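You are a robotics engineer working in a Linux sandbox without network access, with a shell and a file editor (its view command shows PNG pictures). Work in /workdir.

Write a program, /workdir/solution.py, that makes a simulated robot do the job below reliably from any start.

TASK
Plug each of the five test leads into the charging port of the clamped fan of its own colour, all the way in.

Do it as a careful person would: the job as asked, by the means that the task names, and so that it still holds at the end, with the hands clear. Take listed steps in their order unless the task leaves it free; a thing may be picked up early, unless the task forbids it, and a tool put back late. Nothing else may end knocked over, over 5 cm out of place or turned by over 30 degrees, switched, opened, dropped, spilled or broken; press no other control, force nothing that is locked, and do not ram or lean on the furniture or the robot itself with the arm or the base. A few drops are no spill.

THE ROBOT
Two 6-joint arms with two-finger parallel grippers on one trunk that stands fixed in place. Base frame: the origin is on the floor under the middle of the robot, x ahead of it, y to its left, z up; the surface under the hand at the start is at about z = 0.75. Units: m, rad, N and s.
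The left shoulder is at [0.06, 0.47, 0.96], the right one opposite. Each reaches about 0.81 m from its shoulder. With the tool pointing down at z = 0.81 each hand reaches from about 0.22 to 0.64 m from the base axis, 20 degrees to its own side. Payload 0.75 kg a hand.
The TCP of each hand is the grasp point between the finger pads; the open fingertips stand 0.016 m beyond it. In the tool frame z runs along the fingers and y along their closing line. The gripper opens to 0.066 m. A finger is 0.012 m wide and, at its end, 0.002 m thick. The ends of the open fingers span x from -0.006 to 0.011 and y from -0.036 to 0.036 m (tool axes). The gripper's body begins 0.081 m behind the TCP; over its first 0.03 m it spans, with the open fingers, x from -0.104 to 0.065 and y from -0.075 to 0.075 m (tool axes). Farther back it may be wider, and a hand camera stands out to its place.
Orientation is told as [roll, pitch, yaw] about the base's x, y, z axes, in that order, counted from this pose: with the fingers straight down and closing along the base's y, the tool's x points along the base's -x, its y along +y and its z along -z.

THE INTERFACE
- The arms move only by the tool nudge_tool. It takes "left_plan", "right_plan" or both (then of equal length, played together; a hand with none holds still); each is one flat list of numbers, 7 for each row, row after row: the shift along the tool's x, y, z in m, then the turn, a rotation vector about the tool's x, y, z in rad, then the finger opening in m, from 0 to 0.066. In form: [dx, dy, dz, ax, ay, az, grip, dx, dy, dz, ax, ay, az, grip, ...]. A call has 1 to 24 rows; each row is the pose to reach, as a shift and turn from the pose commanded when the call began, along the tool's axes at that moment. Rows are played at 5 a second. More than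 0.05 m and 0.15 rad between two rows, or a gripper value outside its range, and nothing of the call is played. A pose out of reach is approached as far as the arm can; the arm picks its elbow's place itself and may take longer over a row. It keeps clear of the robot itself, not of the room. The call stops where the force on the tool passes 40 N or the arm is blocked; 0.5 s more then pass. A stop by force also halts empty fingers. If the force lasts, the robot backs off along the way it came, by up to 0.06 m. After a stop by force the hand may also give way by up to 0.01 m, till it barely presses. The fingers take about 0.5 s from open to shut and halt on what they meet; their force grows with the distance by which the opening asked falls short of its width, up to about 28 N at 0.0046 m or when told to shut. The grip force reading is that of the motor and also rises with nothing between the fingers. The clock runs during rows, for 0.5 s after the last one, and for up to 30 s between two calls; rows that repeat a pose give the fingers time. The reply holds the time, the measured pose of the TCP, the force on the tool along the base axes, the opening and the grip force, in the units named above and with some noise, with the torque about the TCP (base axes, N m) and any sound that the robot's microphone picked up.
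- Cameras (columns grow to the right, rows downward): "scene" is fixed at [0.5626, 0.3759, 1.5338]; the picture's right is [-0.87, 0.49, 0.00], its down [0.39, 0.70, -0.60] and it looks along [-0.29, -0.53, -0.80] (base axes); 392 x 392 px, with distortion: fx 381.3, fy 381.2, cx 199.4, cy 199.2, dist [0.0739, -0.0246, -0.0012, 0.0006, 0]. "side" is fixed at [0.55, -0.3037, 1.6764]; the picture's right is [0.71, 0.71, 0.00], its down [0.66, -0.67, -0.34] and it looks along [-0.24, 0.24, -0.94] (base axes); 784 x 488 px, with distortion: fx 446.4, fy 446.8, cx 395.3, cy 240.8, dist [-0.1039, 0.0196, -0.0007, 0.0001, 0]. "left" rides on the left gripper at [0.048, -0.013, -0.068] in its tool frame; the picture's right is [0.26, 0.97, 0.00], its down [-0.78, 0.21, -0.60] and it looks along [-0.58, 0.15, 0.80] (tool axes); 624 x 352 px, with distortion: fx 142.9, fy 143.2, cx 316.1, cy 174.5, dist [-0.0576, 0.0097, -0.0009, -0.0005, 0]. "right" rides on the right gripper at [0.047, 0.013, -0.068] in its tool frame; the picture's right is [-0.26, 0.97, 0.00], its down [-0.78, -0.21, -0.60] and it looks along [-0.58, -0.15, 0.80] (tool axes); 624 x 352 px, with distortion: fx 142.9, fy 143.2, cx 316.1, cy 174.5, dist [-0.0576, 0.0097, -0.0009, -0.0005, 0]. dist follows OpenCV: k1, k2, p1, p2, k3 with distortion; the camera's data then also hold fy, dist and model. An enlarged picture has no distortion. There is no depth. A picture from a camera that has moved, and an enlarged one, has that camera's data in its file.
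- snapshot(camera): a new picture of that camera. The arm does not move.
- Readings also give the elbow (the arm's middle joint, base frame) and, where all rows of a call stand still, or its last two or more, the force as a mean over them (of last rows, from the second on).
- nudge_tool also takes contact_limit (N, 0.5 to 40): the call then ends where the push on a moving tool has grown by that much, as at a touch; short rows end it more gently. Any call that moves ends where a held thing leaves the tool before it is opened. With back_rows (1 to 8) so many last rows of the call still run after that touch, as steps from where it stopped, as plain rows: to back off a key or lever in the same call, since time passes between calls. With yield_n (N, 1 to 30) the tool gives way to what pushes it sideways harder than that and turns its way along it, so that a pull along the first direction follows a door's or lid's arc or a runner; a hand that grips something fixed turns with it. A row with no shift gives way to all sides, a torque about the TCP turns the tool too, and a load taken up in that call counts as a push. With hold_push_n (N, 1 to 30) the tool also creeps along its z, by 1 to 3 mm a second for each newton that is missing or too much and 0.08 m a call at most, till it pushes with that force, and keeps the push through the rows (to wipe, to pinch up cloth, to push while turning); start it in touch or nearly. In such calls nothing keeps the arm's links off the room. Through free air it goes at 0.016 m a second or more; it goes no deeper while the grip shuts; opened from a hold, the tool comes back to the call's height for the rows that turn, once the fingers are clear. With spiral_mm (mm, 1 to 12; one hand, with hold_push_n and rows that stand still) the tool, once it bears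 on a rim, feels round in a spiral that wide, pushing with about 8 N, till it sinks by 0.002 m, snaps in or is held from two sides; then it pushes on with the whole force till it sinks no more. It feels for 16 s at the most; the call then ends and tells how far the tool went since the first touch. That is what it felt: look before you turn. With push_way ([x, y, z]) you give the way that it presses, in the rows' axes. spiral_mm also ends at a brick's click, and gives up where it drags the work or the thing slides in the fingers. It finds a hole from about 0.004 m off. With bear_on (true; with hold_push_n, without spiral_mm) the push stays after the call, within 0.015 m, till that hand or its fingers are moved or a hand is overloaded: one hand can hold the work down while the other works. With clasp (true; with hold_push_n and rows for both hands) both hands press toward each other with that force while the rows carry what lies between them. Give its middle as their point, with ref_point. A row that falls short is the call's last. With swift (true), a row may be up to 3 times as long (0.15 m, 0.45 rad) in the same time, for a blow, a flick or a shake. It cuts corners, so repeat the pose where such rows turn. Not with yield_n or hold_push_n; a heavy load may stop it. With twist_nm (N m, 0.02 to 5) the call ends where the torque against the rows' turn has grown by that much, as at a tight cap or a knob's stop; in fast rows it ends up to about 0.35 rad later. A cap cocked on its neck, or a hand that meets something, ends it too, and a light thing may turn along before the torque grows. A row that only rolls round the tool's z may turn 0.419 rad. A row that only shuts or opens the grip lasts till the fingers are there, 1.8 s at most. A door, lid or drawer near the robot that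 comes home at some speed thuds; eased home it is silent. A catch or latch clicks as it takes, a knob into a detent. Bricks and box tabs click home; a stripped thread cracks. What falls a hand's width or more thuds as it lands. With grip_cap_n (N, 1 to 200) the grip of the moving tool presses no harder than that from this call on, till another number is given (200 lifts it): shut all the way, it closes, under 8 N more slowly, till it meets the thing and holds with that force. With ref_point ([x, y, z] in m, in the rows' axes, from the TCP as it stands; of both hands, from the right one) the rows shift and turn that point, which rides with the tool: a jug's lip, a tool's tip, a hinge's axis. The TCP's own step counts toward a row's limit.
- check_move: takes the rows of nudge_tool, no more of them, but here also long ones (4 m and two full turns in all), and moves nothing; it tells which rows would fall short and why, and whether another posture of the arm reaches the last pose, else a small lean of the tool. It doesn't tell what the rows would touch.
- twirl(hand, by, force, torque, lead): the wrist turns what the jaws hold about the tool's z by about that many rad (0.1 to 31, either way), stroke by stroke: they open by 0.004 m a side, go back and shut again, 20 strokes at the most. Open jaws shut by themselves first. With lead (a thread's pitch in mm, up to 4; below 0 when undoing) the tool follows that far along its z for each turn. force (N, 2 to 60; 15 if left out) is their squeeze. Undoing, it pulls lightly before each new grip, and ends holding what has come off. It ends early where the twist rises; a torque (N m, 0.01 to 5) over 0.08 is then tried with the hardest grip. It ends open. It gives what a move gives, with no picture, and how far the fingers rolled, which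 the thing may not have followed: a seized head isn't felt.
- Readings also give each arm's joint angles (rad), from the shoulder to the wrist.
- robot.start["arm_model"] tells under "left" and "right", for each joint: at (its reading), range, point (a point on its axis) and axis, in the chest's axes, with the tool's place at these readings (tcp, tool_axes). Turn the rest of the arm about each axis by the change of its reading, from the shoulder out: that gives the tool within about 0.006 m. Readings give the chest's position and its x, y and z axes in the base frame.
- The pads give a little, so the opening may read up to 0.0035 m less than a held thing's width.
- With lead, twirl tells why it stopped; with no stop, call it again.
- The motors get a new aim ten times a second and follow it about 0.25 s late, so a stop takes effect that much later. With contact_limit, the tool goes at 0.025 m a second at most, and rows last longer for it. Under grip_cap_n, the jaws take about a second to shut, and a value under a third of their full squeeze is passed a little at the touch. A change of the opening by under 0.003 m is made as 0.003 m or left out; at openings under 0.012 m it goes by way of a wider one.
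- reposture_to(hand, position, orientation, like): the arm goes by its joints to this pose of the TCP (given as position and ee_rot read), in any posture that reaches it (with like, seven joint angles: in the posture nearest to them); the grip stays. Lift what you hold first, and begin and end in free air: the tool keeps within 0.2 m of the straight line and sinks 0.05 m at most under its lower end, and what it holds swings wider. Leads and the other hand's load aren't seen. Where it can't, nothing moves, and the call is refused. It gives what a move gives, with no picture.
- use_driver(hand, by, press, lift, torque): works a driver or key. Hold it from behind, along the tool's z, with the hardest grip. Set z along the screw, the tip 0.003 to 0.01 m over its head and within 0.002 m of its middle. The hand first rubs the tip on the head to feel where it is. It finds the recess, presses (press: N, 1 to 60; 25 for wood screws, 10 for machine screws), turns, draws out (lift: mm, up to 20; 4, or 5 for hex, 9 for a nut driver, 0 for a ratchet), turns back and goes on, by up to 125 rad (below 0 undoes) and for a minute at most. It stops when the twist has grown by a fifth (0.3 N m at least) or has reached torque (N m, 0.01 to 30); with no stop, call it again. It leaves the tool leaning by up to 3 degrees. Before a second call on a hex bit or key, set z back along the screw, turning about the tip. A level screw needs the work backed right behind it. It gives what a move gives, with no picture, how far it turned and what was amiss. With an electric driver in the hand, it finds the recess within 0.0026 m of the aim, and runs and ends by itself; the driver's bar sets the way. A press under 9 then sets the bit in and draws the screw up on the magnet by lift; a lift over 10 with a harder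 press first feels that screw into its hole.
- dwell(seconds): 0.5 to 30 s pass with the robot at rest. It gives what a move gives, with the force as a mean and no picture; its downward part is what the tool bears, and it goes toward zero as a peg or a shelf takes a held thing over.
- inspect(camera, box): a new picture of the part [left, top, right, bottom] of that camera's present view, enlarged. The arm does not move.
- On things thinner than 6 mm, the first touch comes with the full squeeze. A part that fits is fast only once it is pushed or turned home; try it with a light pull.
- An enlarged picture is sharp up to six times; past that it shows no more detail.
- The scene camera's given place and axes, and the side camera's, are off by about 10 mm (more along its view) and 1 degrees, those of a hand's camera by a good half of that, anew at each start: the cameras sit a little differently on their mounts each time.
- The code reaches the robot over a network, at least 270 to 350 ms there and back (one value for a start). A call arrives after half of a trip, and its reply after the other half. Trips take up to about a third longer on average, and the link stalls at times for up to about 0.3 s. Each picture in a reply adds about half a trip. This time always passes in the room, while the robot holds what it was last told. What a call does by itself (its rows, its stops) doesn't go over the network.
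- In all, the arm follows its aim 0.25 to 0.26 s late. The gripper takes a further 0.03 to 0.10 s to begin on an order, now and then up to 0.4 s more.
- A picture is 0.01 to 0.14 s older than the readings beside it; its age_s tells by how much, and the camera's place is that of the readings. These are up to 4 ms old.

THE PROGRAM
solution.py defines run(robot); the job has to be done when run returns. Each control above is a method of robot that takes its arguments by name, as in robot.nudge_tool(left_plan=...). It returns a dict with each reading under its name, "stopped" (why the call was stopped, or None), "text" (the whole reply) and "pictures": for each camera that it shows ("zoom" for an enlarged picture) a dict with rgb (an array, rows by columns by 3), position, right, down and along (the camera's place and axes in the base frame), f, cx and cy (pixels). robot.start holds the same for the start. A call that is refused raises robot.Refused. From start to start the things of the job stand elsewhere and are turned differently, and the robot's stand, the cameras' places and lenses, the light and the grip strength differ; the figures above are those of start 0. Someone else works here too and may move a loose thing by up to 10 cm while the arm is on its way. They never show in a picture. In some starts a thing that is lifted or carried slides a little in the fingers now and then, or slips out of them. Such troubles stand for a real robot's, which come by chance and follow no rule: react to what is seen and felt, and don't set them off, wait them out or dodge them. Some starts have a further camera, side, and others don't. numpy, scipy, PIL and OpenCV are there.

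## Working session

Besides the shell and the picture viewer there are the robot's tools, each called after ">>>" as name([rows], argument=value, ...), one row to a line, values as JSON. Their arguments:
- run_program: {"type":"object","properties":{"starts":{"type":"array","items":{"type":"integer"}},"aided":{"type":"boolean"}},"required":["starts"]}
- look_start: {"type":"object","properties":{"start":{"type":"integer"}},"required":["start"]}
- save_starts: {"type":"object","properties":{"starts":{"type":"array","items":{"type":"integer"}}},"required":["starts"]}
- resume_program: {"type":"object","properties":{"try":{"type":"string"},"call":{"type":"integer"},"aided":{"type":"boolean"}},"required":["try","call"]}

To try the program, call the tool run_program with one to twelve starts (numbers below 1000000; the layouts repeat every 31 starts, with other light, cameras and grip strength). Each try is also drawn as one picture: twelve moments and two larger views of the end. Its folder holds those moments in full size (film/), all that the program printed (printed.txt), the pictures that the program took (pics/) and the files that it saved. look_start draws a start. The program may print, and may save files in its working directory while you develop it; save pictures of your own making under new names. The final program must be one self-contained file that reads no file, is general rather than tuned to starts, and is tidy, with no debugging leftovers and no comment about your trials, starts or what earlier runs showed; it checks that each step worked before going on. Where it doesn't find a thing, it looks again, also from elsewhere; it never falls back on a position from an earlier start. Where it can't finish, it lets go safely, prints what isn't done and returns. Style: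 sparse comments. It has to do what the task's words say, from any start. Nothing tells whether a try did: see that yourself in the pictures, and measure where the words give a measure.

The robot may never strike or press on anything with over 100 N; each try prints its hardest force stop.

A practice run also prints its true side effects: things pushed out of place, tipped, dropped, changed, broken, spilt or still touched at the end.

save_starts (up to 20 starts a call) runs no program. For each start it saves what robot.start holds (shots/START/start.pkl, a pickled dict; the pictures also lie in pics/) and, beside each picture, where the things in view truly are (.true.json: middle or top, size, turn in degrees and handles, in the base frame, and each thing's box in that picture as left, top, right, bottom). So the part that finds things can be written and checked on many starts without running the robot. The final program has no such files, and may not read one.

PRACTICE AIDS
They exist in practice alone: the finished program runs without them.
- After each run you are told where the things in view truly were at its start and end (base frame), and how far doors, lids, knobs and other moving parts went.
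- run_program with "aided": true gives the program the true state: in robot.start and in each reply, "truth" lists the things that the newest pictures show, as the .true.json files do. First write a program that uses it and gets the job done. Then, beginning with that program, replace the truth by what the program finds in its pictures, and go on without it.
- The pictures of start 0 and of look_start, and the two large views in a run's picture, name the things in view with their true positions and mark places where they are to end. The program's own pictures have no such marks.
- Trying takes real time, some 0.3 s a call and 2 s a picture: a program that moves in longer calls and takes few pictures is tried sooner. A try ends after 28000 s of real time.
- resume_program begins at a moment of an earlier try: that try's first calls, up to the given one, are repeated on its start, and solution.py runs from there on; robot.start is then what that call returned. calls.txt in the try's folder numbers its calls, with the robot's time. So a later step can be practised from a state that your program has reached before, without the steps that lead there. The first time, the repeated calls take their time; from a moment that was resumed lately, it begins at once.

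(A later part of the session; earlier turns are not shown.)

View /workdir/runs/061_start517/film.png

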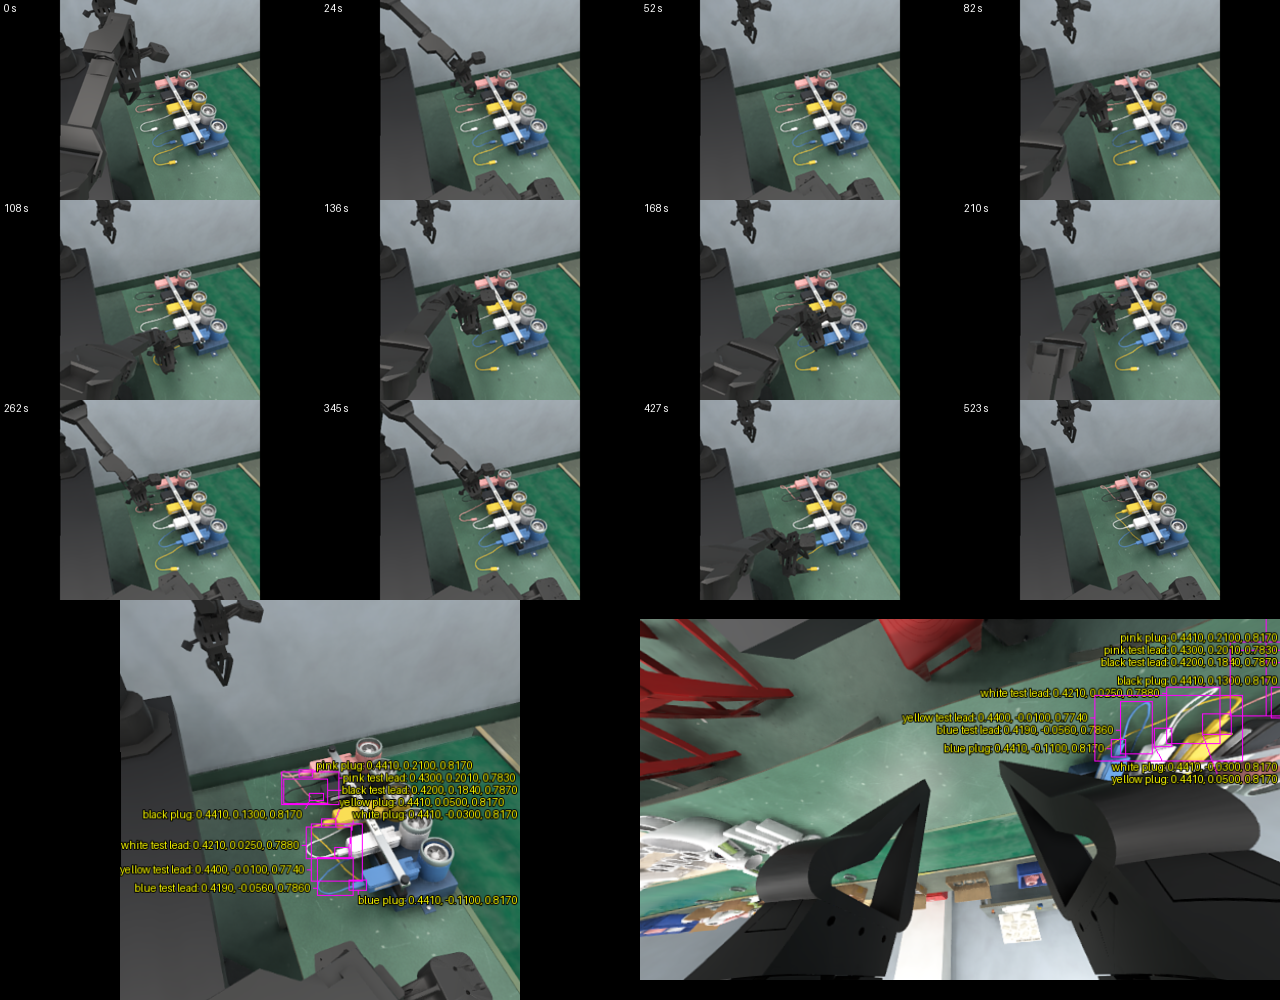

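>>> run_program(starts=[524,525,526,527,528,529,530,748,749,750,751,752])

```text
start 524: the program ran to its end; ended at 501 s after 322 calls; force stops 0; side effects: none; picture: runs/062_start524/film.png
truly, at the start (base frame, m): black test lead middle [0.298, 0.114, 0.753]; black plug middle [0.282, 0.077, 0.754], turned -89.0 degrees; pink test lead middle [0.297, 0.043, 0.753]; pink plug middle [0.277, 0.011, 0.754], turned -89.0 degrees; white test lead middle [0.305, -0.022, 0.753]; white plug middle [0.308, -0.039, 0.754], turned -87.0 degrees; blue test lead middle [0.304, -0.113, 0.753]; blue plug middle [0.308, -0.138, 0.754], turned -89.0 degrees; yellow test lead middle [0.295, -0.192, 0.753]; yellow plug middle [0.27, -0.226, 0.754], turned -98.0 degrees
truly, at the end (base frame, m): black test lead middle [0.321, 0.085, 0.79]; black plug middle [0.34, 0.03, 0.817], turned -89.0 degrees; pink test lead middle [0.331, 0.099, 0.783]; pink plug middle [0.341, 0.11, 0.817], turned -90.0 degrees; white test lead middle [0.321, -0.078, 0.791]; white plug middle [0.341, -0.13, 0.817], turned -90.0 degrees; blue test lead middle [0.321, -0.157, 0.791]; blue plug middle [0.34, -0.21, 0.817], turned -91.0 degrees; yellow test lead middle [0.341, -0.11, 0.777]; yellow plug middle [0.341, -0.05, 0.817], turned -90.0 degrees
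All five leads are plugged in.

start 525: the program ran to its end; ended at 523 s after 334 calls; force stops 0; side effects: none; picture: runs/062_start525/film.png
truly, at the start (base frame, m): black test lead middle [0.396, 0.067, 0.753]; black plug middle [0.375, 0.031, 0.754], turned -87.0 degrees; pink test lead middle [0.397, 0.005, 0.753]; pink plug middle [0.375, -0.021, 0.754], turned -95.0 degrees; white test lead middle [0.399, -0.098, 0.753]; white plug middle [0.388, -0.132, 0.754], turned -83.0 degrees; blue test lead middle [0.406, -0.156, 0.753]; blue plug middle [0.417, -0.174, 0.754], turned -94.0 degrees; yellow test lead middle [0.411, -0.23, 0.753]; yellow plug middle [0.428, -0.251, 0.754], turned -95.0 degrees
truly, at the end (base frame, m): black test lead middle [0.421, 0.037, 0.79]; black plug middle [0.441, -0.02, 0.817], turned -90.0 degrees; pink test lead middle [0.43, 0.049, 0.783]; pink plug middle [0.441, 0.06, 0.817], turned -90.0 degrees; white test lead middle [0.42, -0.125, 0.786]; white plug middle [0.441, -0.18, 0.817], turned -90.0 degrees; blue test lead middle [0.421, -0.21, 0.787]; blue plug middle [0.441, -0.26, 0.817], turned -90.0 degrees; yellow test lead middle [0.441, -0.159, 0.772]; yellow plug middle [0.441, -0.1, 0.817], turned -90.0 degrees
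All five leads are plugged in.

start 526: the program ran to its end; ended at 463 s after 293 calls; force stops 0; side effects: none; picture: runs/062_start526/film.png
truly, at the start (base frame, m): black test lead middle [0.298, 0.143, 0.753]; black plug middle [0.273, 0.122, 0.754], turned -95.0 degrees; pink test lead middle [0.312, 0.04, 0.753]; pink plug middle [0.334, 0.011, 0.754], turned -91.0 degrees; white test lead middle [0.312, -0.046, 0.753]; white plug middle [0.336, -0.083, 0.754], turned -98.0 degrees; blue test lead middle [0.301, -0.128, 0.753]; blue plug middle [0.297, -0.163, 0.754], turned -85.0 degrees; yellow test lead middle [0.3, -0.219, 0.753]; yellow plug middle [0.287, -0.267, 0.754], turned -90.0 degrees
truly, at the end (base frame, m): black test lead middle [0.321, 0.088, 0.79]; black plug middle [0.341, 0.03, 0.817], turned -90.0 degrees; pink test lead middle [0.33, 0.103, 0.779]; pink plug middle [0.341, 0.11, 0.817], turned -90.0 degrees; white test lead middle [0.32, -0.076, 0.786]; white plug middle [0.341, -0.13, 0.817], turned -90.0 degrees; blue test lead middle [0.321, -0.156, 0.791]; blue plug middle [0.341, -0.21, 0.817], turned -90.0 degrees; yellow test lead middle [0.339, -0.11, 0.776]; yellow plug middle [0.341, -0.05, 0.817], turned -90.0 degrees
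All five leads are plugged in.

start 527: the program ran to its end; ended at 1037 s after 748 calls; force stops 0; side effects: none; picture: runs/062_start527/film.png
truly, at the start (base frame, m): black test lead middle [0.352, 0.086, 0.753]; black plug middle [0.348, 0.068, 0.754], turned -86.0 degrees; pink test lead middle [0.351, -0.006, 0.753]; pink plug middle [0.348, -0.033, 0.754], turned -86.0 degrees; white test lead middle [0.351, -0.095, 0.753]; white plug middle [0.348, -0.134, 0.754], turned -94.0 degrees; blue test lead middle [0.355, -0.18, 0.753]; blue plug middle [0.36, -0.218, 0.754], turned -90.0 degrees; yellow test lead middle [0.359, -0.237, 0.753]; yellow plug middle [0.376, -0.251, 0.754], turned -93.0 degrees
truly, at the end (base frame, m): black test lead middle [0.371, 0.034, 0.79]; black plug middle [0.391, -0.02, 0.817], turned -90.0 degrees; pink test lead middle [0.379, 0.05, 0.784]; pink plug middle [0.391, 0.06, 0.817], turned -90.0 degrees; white test lead middle [0.37, -0.127, 0.786]; white plug middle [0.391, -0.18, 0.817], turned -90.0 degrees; blue test lead middle [0.389, -0.204, 0.807]; blue plug middle [0.391, -0.26, 0.817], turned -90.0 degrees; yellow test lead middle [0.365, -0.278, 0.753]; yellow plug middle [0.38, -0.298, 0.755], turned -50.0 degrees
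yellow lead: the hand was stopped while carrying
yellow lead: the hand was stopped
yellow lead: the hand was stopped
yellow lead: the hand was stopped
yellow lead: the hand was stopped
yellow lead: the hand was stopped
yellow lead: the hand was stopped
yellow lead: the hand was stopped
yellow lead: the hand was stopped
Not plugged in: yellow

start 528: the program ran to its end; ended at 512 s after 323 calls; force stops 0; side effects: none; picture: runs/062_start528/film.png
truly, at the start (base frame, m): black test lead middle [0.306, 0.114, 0.753]; black plug middle [0.315, 0.078, 0.754], turned -89.0 degrees; pink test lead middle [0.314, 0.054, 0.753]; pink plug middle [0.34, 0.047, 0.754], turned -84.0 degrees; white test lead middle [0.305, -0.04, 0.753]; white plug middle [0.313, -0.068, 0.754], turned -84.0 degrees; blue test lead middle [0.297, -0.122, 0.753]; blue plug middle [0.279, -0.158, 0.754], turned -89.0 degrees; yellow test lead middle [0.313, -0.183, 0.753]; yellow plug middle [0.336, -0.195, 0.754], turned -90.0 degrees
truly, at the end (base frame, m): black test lead middle [0.32, 0.084, 0.788]; black plug middle [0.341, 0.03, 0.817], turned -90.0 degrees; pink test lead middle [0.331, 0.104, 0.779]; pink plug middle [0.341, 0.11, 0.817], turned -90.0 degrees; white test lead middle [0.32, -0.077, 0.787]; white plug middle [0.341, -0.13, 0.817], turned -90.0 degrees; blue test lead middle [0.321, -0.153, 0.789]; blue plug middle [0.341, -0.21, 0.817], turned -90.0 degrees; yellow test lead middle [0.34, -0.109, 0.771]; yellow plug middle [0.341, -0.05, 0.817], turned -90.0 degrees
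All five leads are plugged in.

start 529: the program ran to its end; ended at 514 s after 320 calls; force stops 0; side effects: none; picture: runs/062_start529/film.png
truly, at the start (base frame, m): black test lead middle [0.348, 0.163, 0.753]; black plug middle [0.333, 0.122, 0.754], turned -92.0 degrees; pink test lead middle [0.364, 0.099, 0.753]; pink plug middle [0.391, 0.093, 0.754], turned -91.0 degrees; white test lead middle [0.347, 0.015, 0.753]; white plug middle [0.327, -0.016, 0.754], turned -90.0 degrees; blue test lead middle [0.351, -0.059, 0.753]; blue plug middle [0.346, -0.089, 0.754], turned -95.0 degrees; yellow test lead middle [0.348, -0.14, 0.753]; yellow plug middle [0.334, -0.172, 0.754], turned -96.0 degrees
truly, at the end (base frame, m): black test lead middle [0.371, 0.136, 0.789]; black plug middle [0.391, 0.08, 0.817], turned -90.0 degrees; pink test lead middle [0.379, 0.152, 0.778]; pink plug middle [0.391, 0.16, 0.817], turned -90.0 degrees; white test lead middle [0.371, -0.023, 0.79]; white plug middle [0.391, -0.08, 0.817], turned -90.0 degrees; blue test lead middle [0.371, -0.106, 0.79]; blue plug middle [0.391, -0.16, 0.817], turned -90.0 degrees; yellow test lead middle [0.39, -0.059, 0.775]; yellow plug middle [0.391, 0.0, 0.817], turned -90.0 degrees
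All five leads are plugged in.

start 530: the program ran to its end; ended at 523 s after 324 calls; force stops 0; side effects: none; picture: runs/062_start530/film.png
truly, at the start (base frame, m): black test lead middle [0.413, 0.131, 0.753]; black plug middle [0.436, 0.109, 0.754], turned -90.0 degrees; pink test lead middle [0.41, 0.055, 0.753]; pink plug middle [0.427, 0.033, 0.754], turned -91.0 degrees; white test lead middle [0.397, -0.018, 0.753]; white plug middle [0.37, -0.034, 0.754], turned -88.0 degrees; blue test lead middle [0.4, -0.119, 0.753]; blue plug middle [0.391, -0.156, 0.754], turned -96.0 degrees; yellow test lead middle [0.402, -0.197, 0.753]; yellow plug middle [0.403, -0.225, 0.754], turned -87.0 degrees
truly, at the end (base frame, m): black test lead middle [0.419, 0.085, 0.786]; black plug middle [0.441, 0.03, 0.817], turned -90.0 degrees; pink test lead middle [0.43, 0.103, 0.78]; pink plug middle [0.441, 0.11, 0.817], turned -90.0 degrees; white test lead middle [0.421, -0.072, 0.79]; white plug middle [0.441, -0.13, 0.817], turned -90.0 degrees; blue test lead middle [0.421, -0.156, 0.791]; blue plug middle [0.441, -0.21, 0.817], turned -90.0 degrees; yellow test lead middle [0.44, -0.11, 0.776]; yellow plug middle [0.441, -0.05, 0.818], turned -90.0 degrees
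All five leads are plugged in.

start 748: the program ran to its end; ended at 477 s after 319 calls; force stops 0; side effects: none; picture: runs/062_start748/film.png
truly, at the start (base frame, m): black test lead middle [0.401, 0.178, 0.753]; black plug middle [0.397, 0.153, 0.754], turned -87.0 degrees; pink test lead middle [0.409, 0.112, 0.753]; pink plug middle [0.419, 0.093, 0.754], turned -94.0 degrees; white test lead middle [0.411, 0.025, 0.753]; white plug middle [0.43, 0.0, 0.754], turned -95.0 degrees; blue test lead middle [0.415, -0.078, 0.753]; blue plug middle [0.444, -0.113, 0.754], turned -95.0 degrees; yellow test lead middle [0.412, -0.147, 0.753]; yellow plug middle [0.434, -0.167, 0.754], turned -84.0 degrees
truly, at the end (base frame, m): black test lead middle [0.421, 0.134, 0.791]; black plug middle [0.441, 0.08, 0.817], turned -90.0 degrees; pink test lead middle [0.43, 0.153, 0.781]; pink plug middle [0.441, 0.16, 0.817], turned -90.0 degrees; white test lead middle [0.419, -0.027, 0.785]; white plug middle [0.441, -0.08, 0.817], turned -90.0 degrees; blue test lead middle [0.419, -0.105, 0.784]; blue plug middle [0.441, -0.16, 0.817], turned -90.0 degrees; yellow test lead middle [0.442, -0.058, 0.771]; yellow plug middle [0.441, 0.0, 0.817], turned -90.0 degrees
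All five leads are plugged in.

start 749: the program ran to its end; ended at 500 s after 325 calls; force stops 0; side effects: none; picture: runs/062_start749/film.png
truly, at the start (base frame, m): black test lead middle [0.398, 0.222, 0.753]; black plug middle [0.384, 0.189, 0.754], turned -91.0 degrees; pink test lead middle [0.4, 0.162, 0.753]; pink plug middle [0.386, 0.141, 0.754], turned -95.0 degrees; white test lead middle [0.398, 0.066, 0.753]; white plug middle [0.385, 0.033, 0.754], turned -94.0 degrees; blue test lead middle [0.401, -0.006, 0.753]; blue plug middle [0.394, -0.029, 0.754], turned -90.0 degrees; yellow test lead middle [0.412, -0.113, 0.753]; yellow plug middle [0.434, -0.142, 0.754], turned -83.0 degrees
truly, at the end (base frame, m): black test lead middle [0.421, 0.185, 0.79]; black plug middle [0.441, 0.13, 0.817], turned -90.0 degrees; pink test lead middle [0.429, 0.199, 0.784]; pink plug middle [0.441, 0.21, 0.816], turned -90.0 degrees; white test lead middle [0.421, 0.025, 0.789]; white plug middle [0.441, -0.03, 0.817], turned -90.0 degrees; blue test lead middle [0.421, -0.056, 0.79]; blue plug middle [0.441, -0.11, 0.817], turned -90.0 degrees; yellow test lead middle [0.441, -0.008, 0.774]; yellow plug middle [0.44, 0.05, 0.817], turned -90.0 degrees
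All five leads are plugged in.

start 750: the program ran to its end; ended at 520 s after 324 calls; force stops 0; side effects: none; picture: runs/062_start750/film.png
truly, at the start (base frame, m): black test lead middle [0.356, 0.219, 0.753]; black plug middle [0.366, 0.188, 0.754], turned -91.0 degrees; pink test lead middle [0.351, 0.161, 0.753]; pink plug middle [0.342, 0.137, 0.754], turned -97.0 degrees; white test lead middle [0.348, 0.082, 0.753]; white plug middle [0.325, 0.061, 0.754], turned -94.0 degrees; blue test lead middle [0.368, -0.033, 0.753]; blue plug middle [0.4, -0.062, 0.754], turned -85.0 degrees; yellow test lead middle [0.347, -0.107, 0.753]; yellow plug middle [0.331, -0.142, 0.754], turned -83.0 degrees
truly, at the end (base frame, m): black test lead middle [0.37, 0.183, 0.789]; black plug middle [0.391, 0.13, 0.817], turned -90.0 degrees; pink test lead middle [0.38, 0.201, 0.784]; pink plug middle [0.391, 0.21, 0.817], turned -90.0 degrees; white test lead middle [0.372, 0.028, 0.791]; white plug middle [0.391, -0.03, 0.817], turned -90.0 degrees; blue test lead middle [0.369, -0.054, 0.787]; blue plug middle [0.391, -0.11, 0.817], turned -90.0 degrees; yellow test lead middle [0.39, -0.01, 0.776]; yellow plug middle [0.391, 0.05, 0.817], turned -90.0 degrees
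All five leads are plugged in.

start 751: the program ran to its end; ended at 459 s after 304 calls; force stops 0; side effects: none; picture: runs/062_start751/film.png
truly, at the start (base frame, m): black test lead middle [0.297, 0.117, 0.753]; black plug middle [0.276, 0.078, 0.754], turned -93.0 degrees; pink test lead middle [0.31, 0.045, 0.753]; pink plug middle [0.329, 0.021, 0.754], turned -89.0 degrees; white test lead middle [0.313, -0.02, 0.753]; white plug middle [0.333, -0.037, 0.754], turned -89.0 degrees; blue test lead middle [0.302, -0.112, 0.753]; blue plug middle [0.302, -0.139, 0.754], turned -92.0 degrees; yellow test lead middle [0.317, -0.229, 0.753]; yellow plug middle [0.345, -0.27, 0.754], turned -86.0 degrees
truly, at the end (base frame, m): black test lead middle [0.321, 0.087, 0.79]; black plug middle [0.341, 0.03, 0.817], turned -90.0 degrees; pink test lead middle [0.329, 0.102, 0.779]; pink plug middle [0.341, 0.11, 0.817], turned -90.0 degrees; white test lead middle [0.319, -0.076, 0.785]; white plug middle [0.341, -0.13, 0.817], turned -90.0 degrees; blue test lead middle [0.321, -0.157, 0.789]; blue plug middle [0.341, -0.21, 0.817], turned -90.0 degrees; yellow test lead middle [0.341, -0.109, 0.773]; yellow plug middle [0.341, -0.05, 0.817], turned -90.0 degrees
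All five leads are plugged in.

start 752: the program ran to its end; ended at 485 s after 323 calls; force stops 0; side effects: none; picture: runs/062_start752/film.png
truly, at the start (base frame, m): black test lead middle [0.352, 0.166, 0.753]; black plug middle [0.353, 0.131, 0.754], turned -89.0 degrees; pink test lead middle [0.347, 0.106, 0.753]; pink plug middle [0.323, 0.088, 0.754], turned -83.0 degrees; white test lead middle [0.348, 0.011, 0.753]; white plug middle [0.335, -0.017, 0.754], turned -82.0 degrees; blue test lead middle [0.346, -0.066, 0.753]; blue plug middle [0.322, -0.093, 0.754], turned -83.0 degrees; yellow test lead middle [0.354, -0.15, 0.753]; yellow plug middle [0.361, -0.179, 0.754], turned -88.0 degrees
truly, at the end (base frame, m): black test lead middle [0.371, 0.133, 0.788]; black plug middle [0.391, 0.08, 0.817], turned -90.0 degrees; pink test lead middle [0.383, 0.15, 0.783]; pink plug middle [0.391, 0.16, 0.817], turned -90.0 degrees; white test lead middle [0.371, -0.025, 0.787]; white plug middle [0.391, -0.08, 0.817], turned -90.0 degrees; blue test lead middle [0.371, -0.101, 0.791]; blue plug middle [0.391, -0.16, 0.817], turned -90.0 degrees; yellow test lead middle [0.389, -0.06, 0.773]; yellow plug middle [0.391, 0.0, 0.817], turned -90.0 degrees
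All five leads are plugged in.
```

View /workdir/runs/062_start527/film.png

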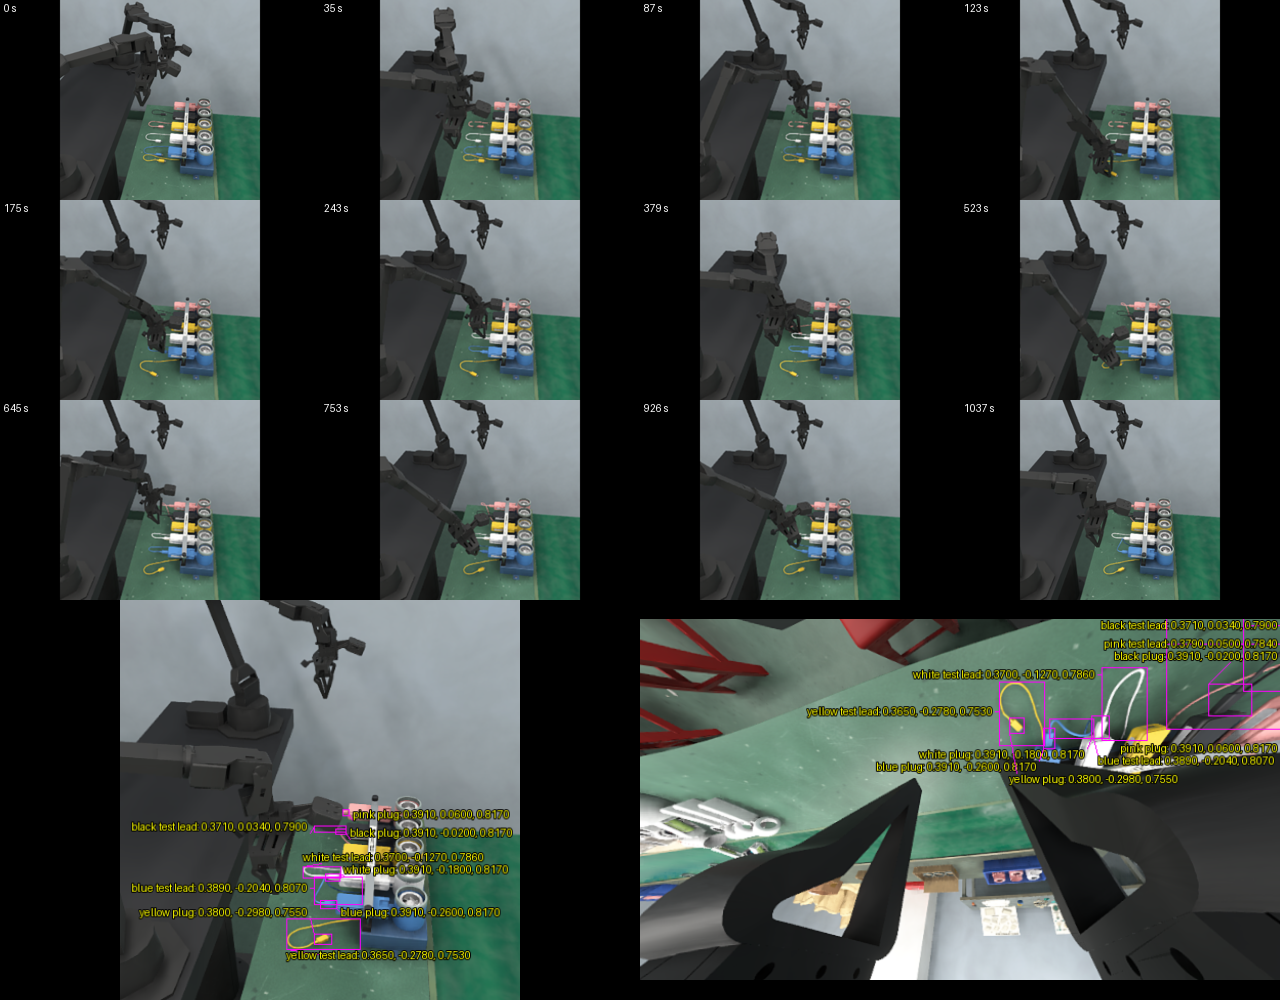

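```bash
cd /workdir; ls runs/062_start527 runs/062_start527/film; ls runs/062_start527/pics | wc -l; ls runs/062_start527/pics | tr '\n' ' ' | cut -c1-2500; echo; sed -n '1,3p;250,345p' runs/062_start527/calls.txt | cut -c1-200
```

```text
runs/062_start527:
calls.txt
film
film.png
pics
printed.txt
solution.py

runs/062_start527/film:
00_0s.png
01_35s.png
02_87s.png
03_123s.png
04_175s.png
05_243s.png
06_379s.png
07_523s.png
08_645s.png
09_753s.png
10_926s.png
11_1037s.png
178
000_left.json 000_left.png 000_right.json 000_right.png 000_scene.json 000_scene.png 000_side.json 000_side.png 006_zoom.json 006_zoom.png 009_zoom.json 009_zoom.png 011_left.json 011_left.png 015_zoom.json 015_zoom.png 018_zoom.json 018_zoom.png 020_zoom.json 020_zoom.png 023_zoom.json 023_zoom.png 027_zoom.json 027_zoom.png 031_zoom.json 031_zoom.png 035_zoom.json 035_zoom.png 037_zoom.json 037_zoom.png 042_zoom.json 042_zoom.png 044_zoom.json 044_zoom.png 047_right.json 047_right.png 050_zoom.json 050_zoom.png 053_zoom.json 053_zoom.png 054_zoom.json 054_zoom.png 055_zoom.json 055_zoom.png 057_zoom.json 057_zoom.png 061_zoom.json 061_zoom.png 064_zoom.json 064_zoom.png 068_zoom.json 068_zoom.png 072_zoom.json 072_zoom.png 075_zoom.json 075_zoom.png 080_zoom.json 080_zoom.png 091_zoom.json 091_zoom.png 103_zoom.json 103_zoom.png 107_zoom.json 107_zoom.png 110_zoom.json 110_zoom.png 121_zoom.json 121_zoom.png 123_zoom.json 123_zoom.png 149_zoom.json 149_zoom.png 152_zoom.json 152_zoom.png 156_zoom.json 156_zoom.png 166_zoom.json 166_zoom.png 168_zoom.json 168_zoom.png 191_zoom.json 191_zoom.png 194_zoom.json 194_zoom.png 205_zoom.json 205_zoom.png 216_zoom.json 216_zoom.png 221_zoom.json 221_zoom.png 224_zoom.json 224_zoom.png 234_zoom.json 234_zoom.png 236_zoom.json 236_zoom.png 263_zoom.json 263_zoom.png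 268_zoom.json 268_zoom.png 271_zoom.json 271_zoom.png 282_zoom.json 282_zoom.png 284_zoom.json 284_zoom.png 306_zoom.json 306_zoom.png 310_zoom.json 310_zoom.png 313_zoom.json 313_zoom.png 323_zoom.json 323_zoom.png 330_zoom.json 330_zoom.png 333_zoom.json 333_zoom.png 337_zoom.json 337_zoom.png 346_zoom.json 346_zoom.png 377_zoom.json 377_zoom.png 490_zoom.json 490_zoom.png 494_zoom.json 494_zoom.png 501_zoom.json 501_zoom.png 518_zoom.json 518_zoom.png 522_zoom.json 522_zoom.png 530_zoom.json 530_zoom.png 559_zoom.json 559_zoom.png 562_zoom.json 562_zoom.png 570_zoom.json 570_zoom.png 598_zoom.json 598_zoom.png 601_zoom.json 601_zoom.png 609_zoom.json 609_zoom.png 638_zoom.json 638_zoom.png 641_zoom.json 641_zoom.png 650_zoom.json 650_zoom.png 678_zoom.json 678_zoom.png 681_zoom.json 681_zoom.png 691_zoom.json 691_zoom.png 721_zoom.json 721_zoom.png 724_zoom.json 724_zoom.png 733_zoom.json 733_zoom.png 760_zoom.json 760_zoom.png 774_zoom.json 774_zoom.png 795_zoom.json 795_zoom.png 798_zoom.json 798_zoom.png 801_zoom.json 801_zoom.png 806_zoom.json 806_zoom.png 

1 3.4 s nudge_tool
2 5.7 s nudge_tool
3 7.2 s nudge_tool
250 399.6 s nudge_tool
251 401.3 s nudge_tool
252 403.0 s nudge_tool
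253 404.5 s nudge_tool
254 406.2 s nudge_tool
255 407.9 s nudge_tool
256 409.6 s nudge_tool
257 411.3 s nudge_tool
258 412.6 s nudge_tool
259 414.8 s nudge_tool
260 415.9 s nudge_tool
261 417.2 s nudge_tool
262 419.3 s nudge_tool
263 420.8 s nudge_tool
264 421.2 s inspect
265 425.2 s nudge_tool
266 428.4 s nudge_tool
267 430.0 s nudge_tool
268 430.4 s inspect
269 433.6 s nudge_tool
270 435.7 s nudge_tool
271 436.1 s inspect
272 438.1 s nudge_tool
273 439.6 s nudge_tool
274 441.1 s nudge_tool
275 442.6 s nudge_tool
276 443.9 s nudge_tool
277 445.2 s nudge_tool
278 446.7 s nudge_tool
279 448.1 s nudge_tool
280 448.5 s inspect
281 453.3 s nudge_tool
282 454.5 s nudge_tool
283 456.0 s nudge_tool
284 458.1 s nudge_tool
285 459.6 s nudge_tool
286 460.9 s nudge_tool
287 461.3 s inspect
288 464.8 s nudge_tool
289 466.4 s nudge_tool
290 466.9 s inspect
291 470.0 s nudge_tool
292 472.1 s nudge_tool
293 472.4 s inspect
294 474.6 s nudge_tool
295 476.6 s nudge_tool
296 478.3 s nudge_tool
297 479.6 s nudge_tool
298 480.9 s nudge_tool
299 482.3 s nudge_tool
300 483.8 s nudge_tool
301 485.4 s nudge_tool
302 485.7 s inspect
303 487.8 s nudge_tool
304 488.9 s nudge_tool
305 490.0 s nudge_tool
306 491.1 s nudge_tool
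307 492.3 s nudge_tool
308 493.5 s nudge_tool
309 494.6 s nudge_tool
310 495.6 s nudge_tool
311 496.7 s nudge_tool
312 497.9 s nudge_tool
313 499.0 s nudge_tool
314 500.1 s nudge_tool
315 501.1 s nudge_tool
316 502.2 s nudge_tool
317 503.3 s nudge_tool
318 504.4 s nudge_tool
319 505.6 s nudge_tool
320 506.7 s nudge_tool
321 507.8 s nudge_tool
322 508.9 s nudge_tool
323 510.0 s nudge_tool
324 511.1 s nudge_tool
325 512.1 s nudge_tool
326 513.2 s nudge_tool
327 514.3 s nudge_tool
328 515.4 s nudge_tool
329 516.5 s nudge_tool
330 517.6 s nudge_tool
331 518.7 s nudge_tool
332 519.0 s inspect
333 520.6 s nudge_tool
334 521.7 s nudge_tool
335 523.0 s nudge_tool
336 524.0 s nudge_tool
337 525.1 s nudge_tool
338 526.3 s nudge_tool
339 527.7 s nudge_tool
340 528.8 s nudge_tool
341 529.9 s nudge_tool
342 530.9 s nudge_tool
343 532.1 s nudge_tool
344 533.2 s nudge_tool
345 534.2 s nudge_tool
```

```bash
cd /workdir && cat dev/mkres.py dev/replay.py dev/rec.py dev/t_mont.py; sed -n '345,470p' runs/062_start527/calls.txt | awk '{printf "%s:%s%s ", $1, $2, ($4=="inspect"?"*":"")}'
```

```text
"""usage: mkres RUN CALL side -> dev/emb.py with resume(R) giving an Arm as it was after that call"""
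from dev.t_joint import *
run,n,side=sys.argv[1],int(sys.argv[2]),sys.argv[3]
c=[c for c in calls(run) if c['i']<=n and c['side']==side][-1]; S=load(run)[0]['r']
pic={k:(np.zeros((352,624,3),np.uint8) if k=='rgb' else v) for k,v in S['pictures'][side].items()}
import zlib,base64
st=dict({k:v for k,v in S.items() if k not in('pictures','truth')},pictures={side:pic})
blob=base64.b64encode(zlib.compress(pickle.dumps((st,c['aim'].tolist(),float(c['grip']))))).decode()
open('/workdir/dev/emb.py','w').write(f'''BLOB={blob!r}
def resume(R):
    st,aim,grip=pickle.loads(zlib.decompress(base64.b64decode(BLOB))); now=R.start; R.start=st
    arm=Arm(R,{side!r}); R.start=now; arm.take(now); arm.aim=np.array(aim); arm.grip=grip
    return arm
''')
"""Replays a run's own solution.py against its logged replies; stores picture contexts in runs/RUN/ctx.pkl."""
import sys,pickle,os
def replay(run):
    d=f'/workdir/runs/{run}'; L=pickle.load(open(d+'/log.pkl','rb')); ns={}
    exec(compile(open(d+'/solution.py').read(),'sol','exec'),ns)
    class End(BaseException): pass
    class Fake:
        Refused=type('Refused',(Exception,),{}); start=L[0]['r']; n=0
        def __getattr__(s,name):
            def call(**kw):
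                s.n+=1
                if s.n>=len(L): raise End
                assert L[s.n]['name']==name,(s.n,name); return L[s.n]['r']
            return call
    F=Fake(); C={}; ns['log']=lambda *a,**k:None
    look=ns['Arm'].look
    def hook(arm,*a,**k):
        v=look(arm,*a,**k); fr=sys._getframe(1); loc={}
        while fr and fr.f_code.co_filename=='sol':
            for key in ('self','plug','colour','index'):
                if key in fr.f_locals: loc.setdefault(key,fr.f_locals[key])
            fr=fr.f_back
        h=loc.pop('self')
        if getattr(h,'survey',None): C[F.n]=dict(camera=h.local(arm.camera(v)),mount=arm.mount,width=v.width,frame=h.survey.frame,held=h.held,side=arm.side,**loc)
        return v
    ns['Arm'].look=hook
    try: ns['main'](F)
    except End: pass
    pickle.dump(C,open(d+'/ctx.pkl','wb'))
for r in sys.argv[1:]: replay(r)


import pickle, time, sys, base64, zlib
np.set_printoptions(precision=4, suppress=True, linewidth=170)
LOG = []
class Rec:
    def __init__(s, robot):
        s._r = robot; s.start = robot.start; s.Refused = robot.Refused; s.n = 0; s.truth = robot.start.get('truth'); s.tag = ''
        LOG.append(dict(name='start', kw={}, r=robot.start, tag=''))
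    def __getattr__(s, name):
        f = getattr(s._r, name)
        def call(**kw):
            r = f(**kw); s.n += 1
            if r.get('truth'): s.truth = r['truth']
            fr = sys._getframe(1); names = []
            while fr and len(names) < 7: names.append(fr.f_code.co_name); fr = fr.f_back
            tag = next((n for n in names if n not in ('look', '_hook', 'look_at', 'play', 'go', 'call')), '')
            LOG.append(dict(name=name, kw=kw, r=r, tag=s.tag or tag))
            if name == 'nudge_tool' and [l for l in extra(r) if not l.startswith('stops so far')]: log('   !', tag, *extra(r))
            return r
        return call
REC = []
def log(*a, level=1):
    t = ' '.join(str(x) for x in a); n = REC[0].n if REC else 0
    open('full.txt', 'a').write(f'[{n}] {t}\n')
def save(): pickle.dump(LOG, open('log.pkl', 'wb'))
def tru(T, name):
    for t in T or []:
        if t['name'] == name: return t
def mm(v): return np.round(np.asarray(v) * 1000, 1)
def extra(r): return [l for l in r['text'].split('\n') if not l.startswith(('left_', 'right_', 'chest', 'clock')) and 'joints allow' not in l]
def dump(name, **objs):
    for o in objs.values():
        if isinstance(o, Arm): o._robot, o.robot = o.robot, None
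    import copy
    def plain(o):
        if isinstance(o, (Arm, Chain, View, Survey)): return ('obj', type(o).__name__, {k: plain(v) for k, v in o.__dict__.items() if k not in ('robot', '_robot', 'arm', 'rgb', 'reply')})
        if isinstance(o, (list, tuple)): return type(o)(plain(v) for v in o)
        return o
    pickle.dump({k: plain(v) for k, v in objs.items()}, open(name, 'wb'))
    for o in objs.values():
        if isinstance(o, Arm): o.robot = o._robot
def undump(data):
    def build(o):
        if isinstance(o, tuple) and len(o) == 3 and isinstance(o[0], str) and o[0] == 'obj':
            n = globals()[o[1]].__new__(globals()[o[1]]); n.__dict__.update({k: build(v) for k, v in o[2].items()}); return n
        if isinstance(o, (list, tuple)): return type(o)(build(v) for v in o)
        return o
    return {k: build(v) for k, v in pickle.loads(data).items()}
_look = Arm.look
def _hook(arm, *a, **k):
    v = _look(arm, *a, **k); fr = sys._getframe(1); loc = {}
    for _ in range(4):
        for key in ('self', 'plug', 'colour', 'index'):
            if fr and key in fr.f_locals: loc.setdefault(key, fr.f_locals[key])
        fr = fr and fr.f_back
    h = loc.pop('self')
    if getattr(h, 'survey', None): LOG[-1]['ctx'] = dict(dict(camera=h.local(arm.camera(v)), mount=arm.mount, width=v.width, frame=h.survey.frame, held=h.held, side=arm.side, colour=h.colour), **loc)
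    return v
final_run = run
def run(robot):
    Arm.look = _hook
    R = Rec(robot); REC.append(R)
    try: main(R)
    finally: save()
import glob,sys
from PIL import Image, ImageDraw
run,a,b,c=sys.argv[1],int(sys.argv[2]),int(sys.argv[3]),int(sys.argv[4])
fs=sorted(glob.glob(f'/workdir/runs/{run}/pics/*zoom*.png'),key=lambda f:int(f.split('/')[-1].split('_')[0]))
fs=[f for f in fs if a<=int(f.split('/')[-1].split('_')[0])<=b]
w=1872//c; h=w*352//624
W=Image.new('RGB',(w*c,h*((len(fs)+c-1)//c)))
for i,f in enumerate(fs):
    im=Image.open(f).convert('RGB').resize((w,h)); ImageDraw.Draw(im).text((3,3),f.split('/')[-1].split('_')[0],fill=(255,255,0)); W.paste(im,(i%c*w,i//c*h))
W.save('/workdir/v/m.png'); print(W.size)
345:534.2 346:535.3 347:536.4 348:537.4 349:538.5 350:539.7 351:540.8 352:541.8 353:542.9 354:544.1 355:545.2 356:546.3 357:547.4 358:548.5 359:549.6 360:550.7 361:551.9 362:553.0 363:554.1 364:555.2 365:556.3 366:557.3 367:558.5 368:559.6 369:560.7 370:561.8 371:563.0 372:564.1 373:565.2 374:566.3 375:567.4 376:568.5 377:569.6 378:570.7 379:571.9 380:573.1 381:574.1 382:575.3 383:576.4 384:577.6 385:578.6 386:579.7 387:580.9 388:581.9 389:583.1 390:584.2 391:585.3 392:586.4 393:587.4 394:588.5 395:589.6 396:590.7 397:591.7 398:592.8 399:593.9 400:595.0 401:596.0 402:597.1 403:598.2 404:599.4 405:600.5 406:601.5 407:602.6 408:603.7 409:604.8 410:605.8 411:607.0 412:608.0 413:609.1 414:610.2 415:611.5 416:612.7 417:613.8 418:614.9 419:616.0 420:617.1 421:618.3 422:619.3 423:620.4 424:621.4 425:622.6 426:623.6 427:624.7 428:625.8 429:627.0 430:628.2 431:629.3 432:630.4 433:631.6 434:632.7 435:633.8 436:634.9 437:636.5 438:638.3 439:640.6 440:642.0 441:642.3* 442:645.2 443:646.9 444:647.2* 445:650.5 446:651.8 447:652.9 448:654.0 449:655.3 450:656.4 451:656.8*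 452:658.3 453:659.4 454:660.6 455:661.7 456:662.8 457:663.9 458:665.0 459:666.1 460:667.3 461:668.4 462:669.5 463:670.6 464:671.7 465:672.7 466:673.9 467:676.2 468:676.5* 469:679.5 470:681.1 
```

```bash
cd /workdir && python3 dev/t_mont.py runs/062_start527 305 530 4; ls -la v/m.png
```

```text
-rw-r--r-- 1 agent agent 33 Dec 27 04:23 v/m.pngTraceback (most recent call last):
    fh = fp.fileno()
         ^^^^^^^^^
AttributeError: '_idat' object has no attribute 'fileno'

During handling of the above exception, another exception occurred:

Traceback (most recent call last):
  File "/workdir/dev/t_mont.py", line 10, in <module>
    W.save('/workdir/v/m.png'); print(W.size)
    ~~~~~~^^^^^^^^^^^^^^^^^^^^
ValueError: cannot write empty image
```

```bash
cd /workdir && python3 dev/t_mont.py 062_start527 305 530 4; cat > solution.py <<'P'
def run(robot):
    print(robot.start["text"])
    for t in robot.start.get("truth", []):
        if "yellow" in t["name"] or "blue" in t["name"]: print(t)
    for cam in ("right", "scene"):
        robot.snapshot(camera=cam)
P
```

```text
(1872, 1056)
```

View /workdir/v/m.png

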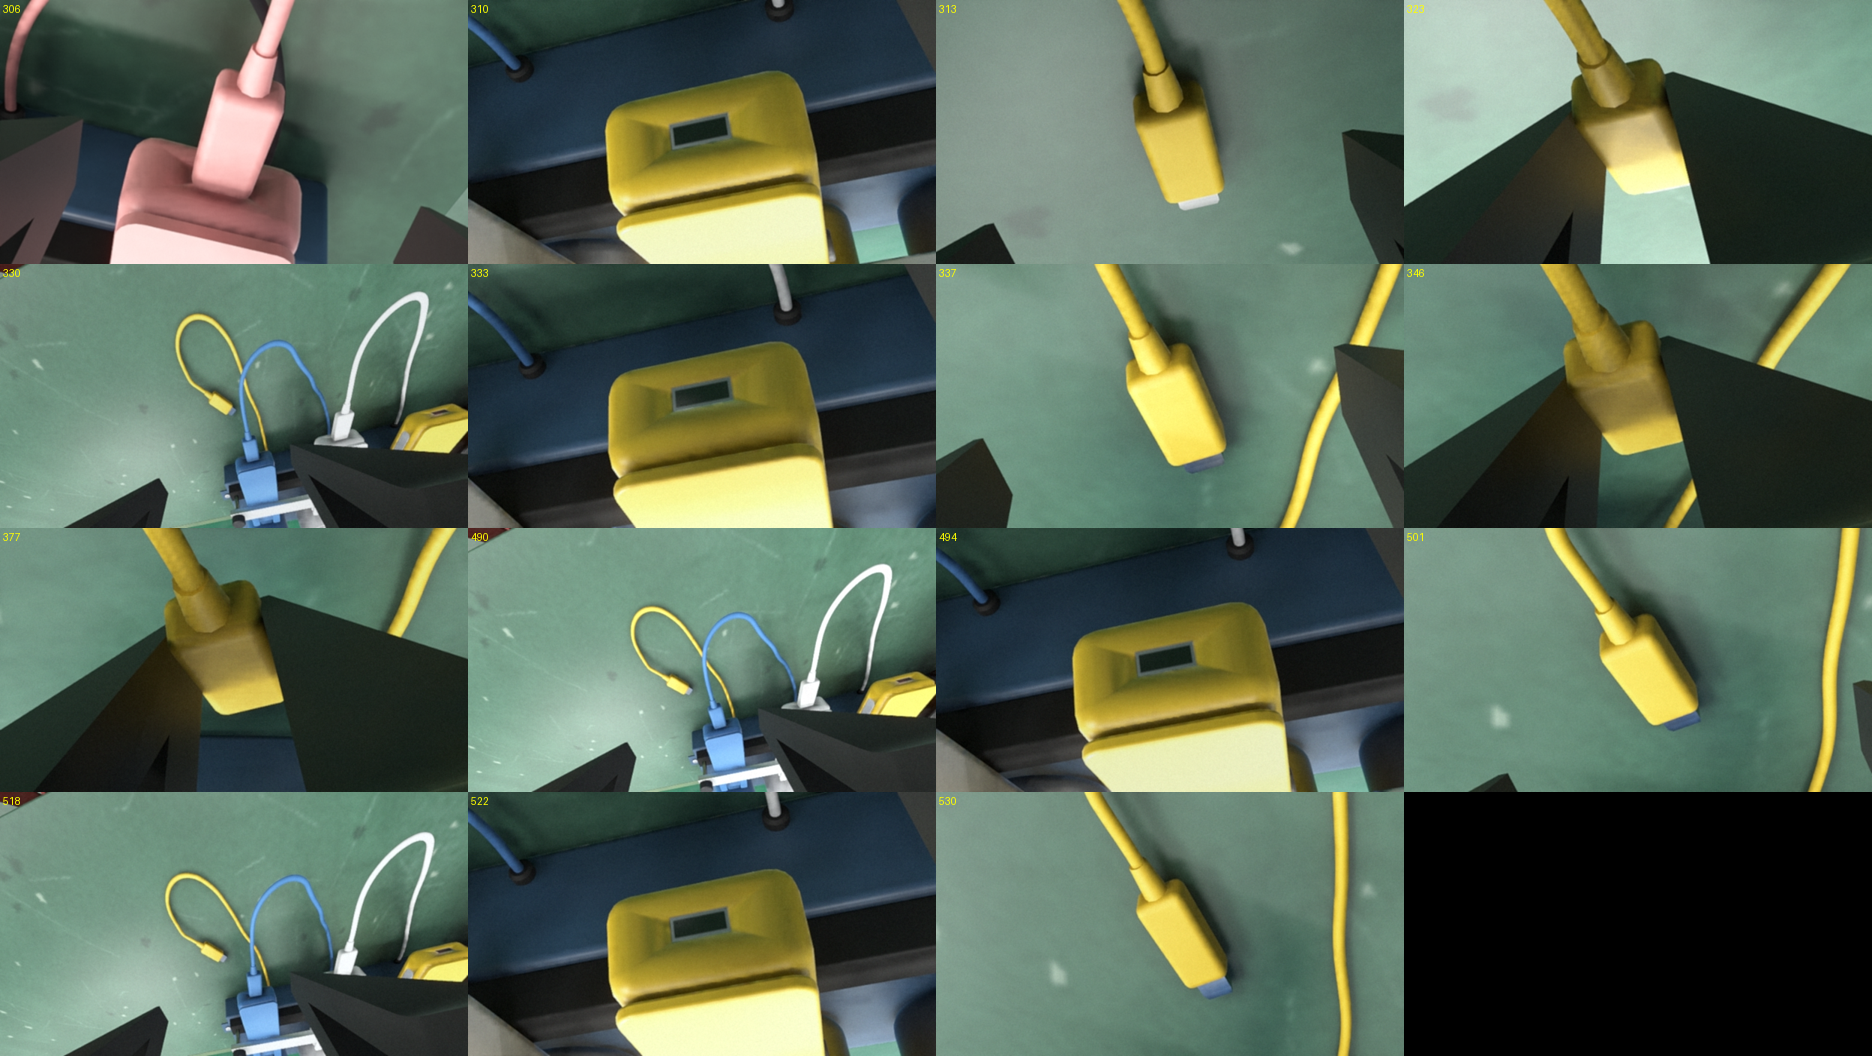

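>>> resume_program(try="062_start527", call=281, aided=true)

```text
start 527: the program ran to its end; ended at 455 s after 2 calls; force stops 0; side effects: none; picture: runs/063_start527/film.png
truly, at the start (base frame, m): black test lead middle [0.352, 0.086, 0.753]; black plug middle [0.348, 0.068, 0.754], turned -86.0 degrees; pink test lead middle [0.351, -0.006, 0.753]; pink plug middle [0.348, -0.033, 0.754], turned -86.0 degrees; white test lead middle [0.351, -0.095, 0.753]; white plug middle [0.348, -0.134, 0.754], turned -94.0 degrees; blue test lead middle [0.355, -0.18, 0.753]; blue plug middle [0.36, -0.218, 0.754], turned -90.0 degrees; yellow test lead middle [0.359, -0.237, 0.753]; yellow plug middle [0.376, -0.251, 0.754], turned -93.0 degrees
truly, at the end (base frame, m): black test lead middle [0.371, 0.034, 0.79]; black plug middle [0.391, -0.02, 0.817], turned -90.0 degrees; pink test lead middle [0.379, 0.05, 0.784]; pink plug middle [0.391, 0.06, 0.817], turned -90.0 degrees; white test lead middle [0.37, -0.127, 0.786]; white plug middle [0.391, -0.18, 0.817], turned -90.0 degrees; blue test lead middle [0.37, -0.207, 0.787]; blue plug middle [0.391, -0.26, 0.817], turned -90.0 degrees; yellow test lead middle [0.359, -0.266, 0.753]; yellow plug middle [0.369, -0.282, 0.755], turned -52.0 degrees
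clock: 453.3
left_position: [0.3142, 0.3974, 0.996]
left_ee_rot: [0.038, -0.129, -0.08]
left_wrist_force: [0.7, -0.5, 0.4]
left_wrist_torque: [0.04, 0.03, 0.02]
left_width: 0.0502
left_gripper_force: 0.1
left_joint angles: [0.332, -0.363, 0.0, 2.161, -0.073, 1.23, 0.274]
left_elbow: [0.0122, 0.4869, 1.262]
right_position: [0.3181, -0.2818, 0.8532]
right_ee_rot: [0.024, -0.508, -0.044]
right_wrist_force: [1.6, 2.0, -0.1]
right_wrist_torque: [-0.08, -0.01, -0.07]
right_width: 0.0
right_gripper_force: 25.5
right_joint angles: [0.86, -0.007, 0.0, 2.464, -0.878, 0.496, 1.642]
right_elbow: [0.0978, -0.4259, 1.26]
right joints allow a turn about the tool's z of: [1.396, -4.712]
chest position: [0.0001, -0.0, 0.96]
chest axes: [[1.0, 0.0, 0.0], [0.0, 1.0, 0.0], [0.0, 0.0, 1.0]]
stopped in row 16 (right hand): the held thing left the tool; the commanded pose is now the measured one
{'name': 'blue test lead', 'centre': [0.37, -0.207, 0.787], 'corners': [[0.453, -0.16, 0.758], [0.438, -0.161, 0.758], [0.322, -0.238, 0.809], [0.373, -0.26, 0.817]], 'top_z': 0.817}
{'name': 'blue plug', 'centre': [0.391, -0.26, 0.817], 'size': [0.012, 0.008, 0.038], 'yaw': -90.0, 'tilt': 89, 'foot_top_z': [0.812, 0.821]}
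{'name': 'yellow test lead', 'centre': [0.359, -0.266, 0.753], 'corners': [[0.453, -0.24, 0.758], [0.453, -0.24, 0.758], [0.302, -0.28, 0.752], [0.317, -0.305, 0.752]], 'top_z': 0.758}
{'name': 'yellow plug', 'centre': [0.369, -0.282, 0.755], 'size': [0.012, 0.008, 0.038], 'yaw': -52.0, 'tilt': 86, 'foot_top_z': [0.749, 0.761]}
```

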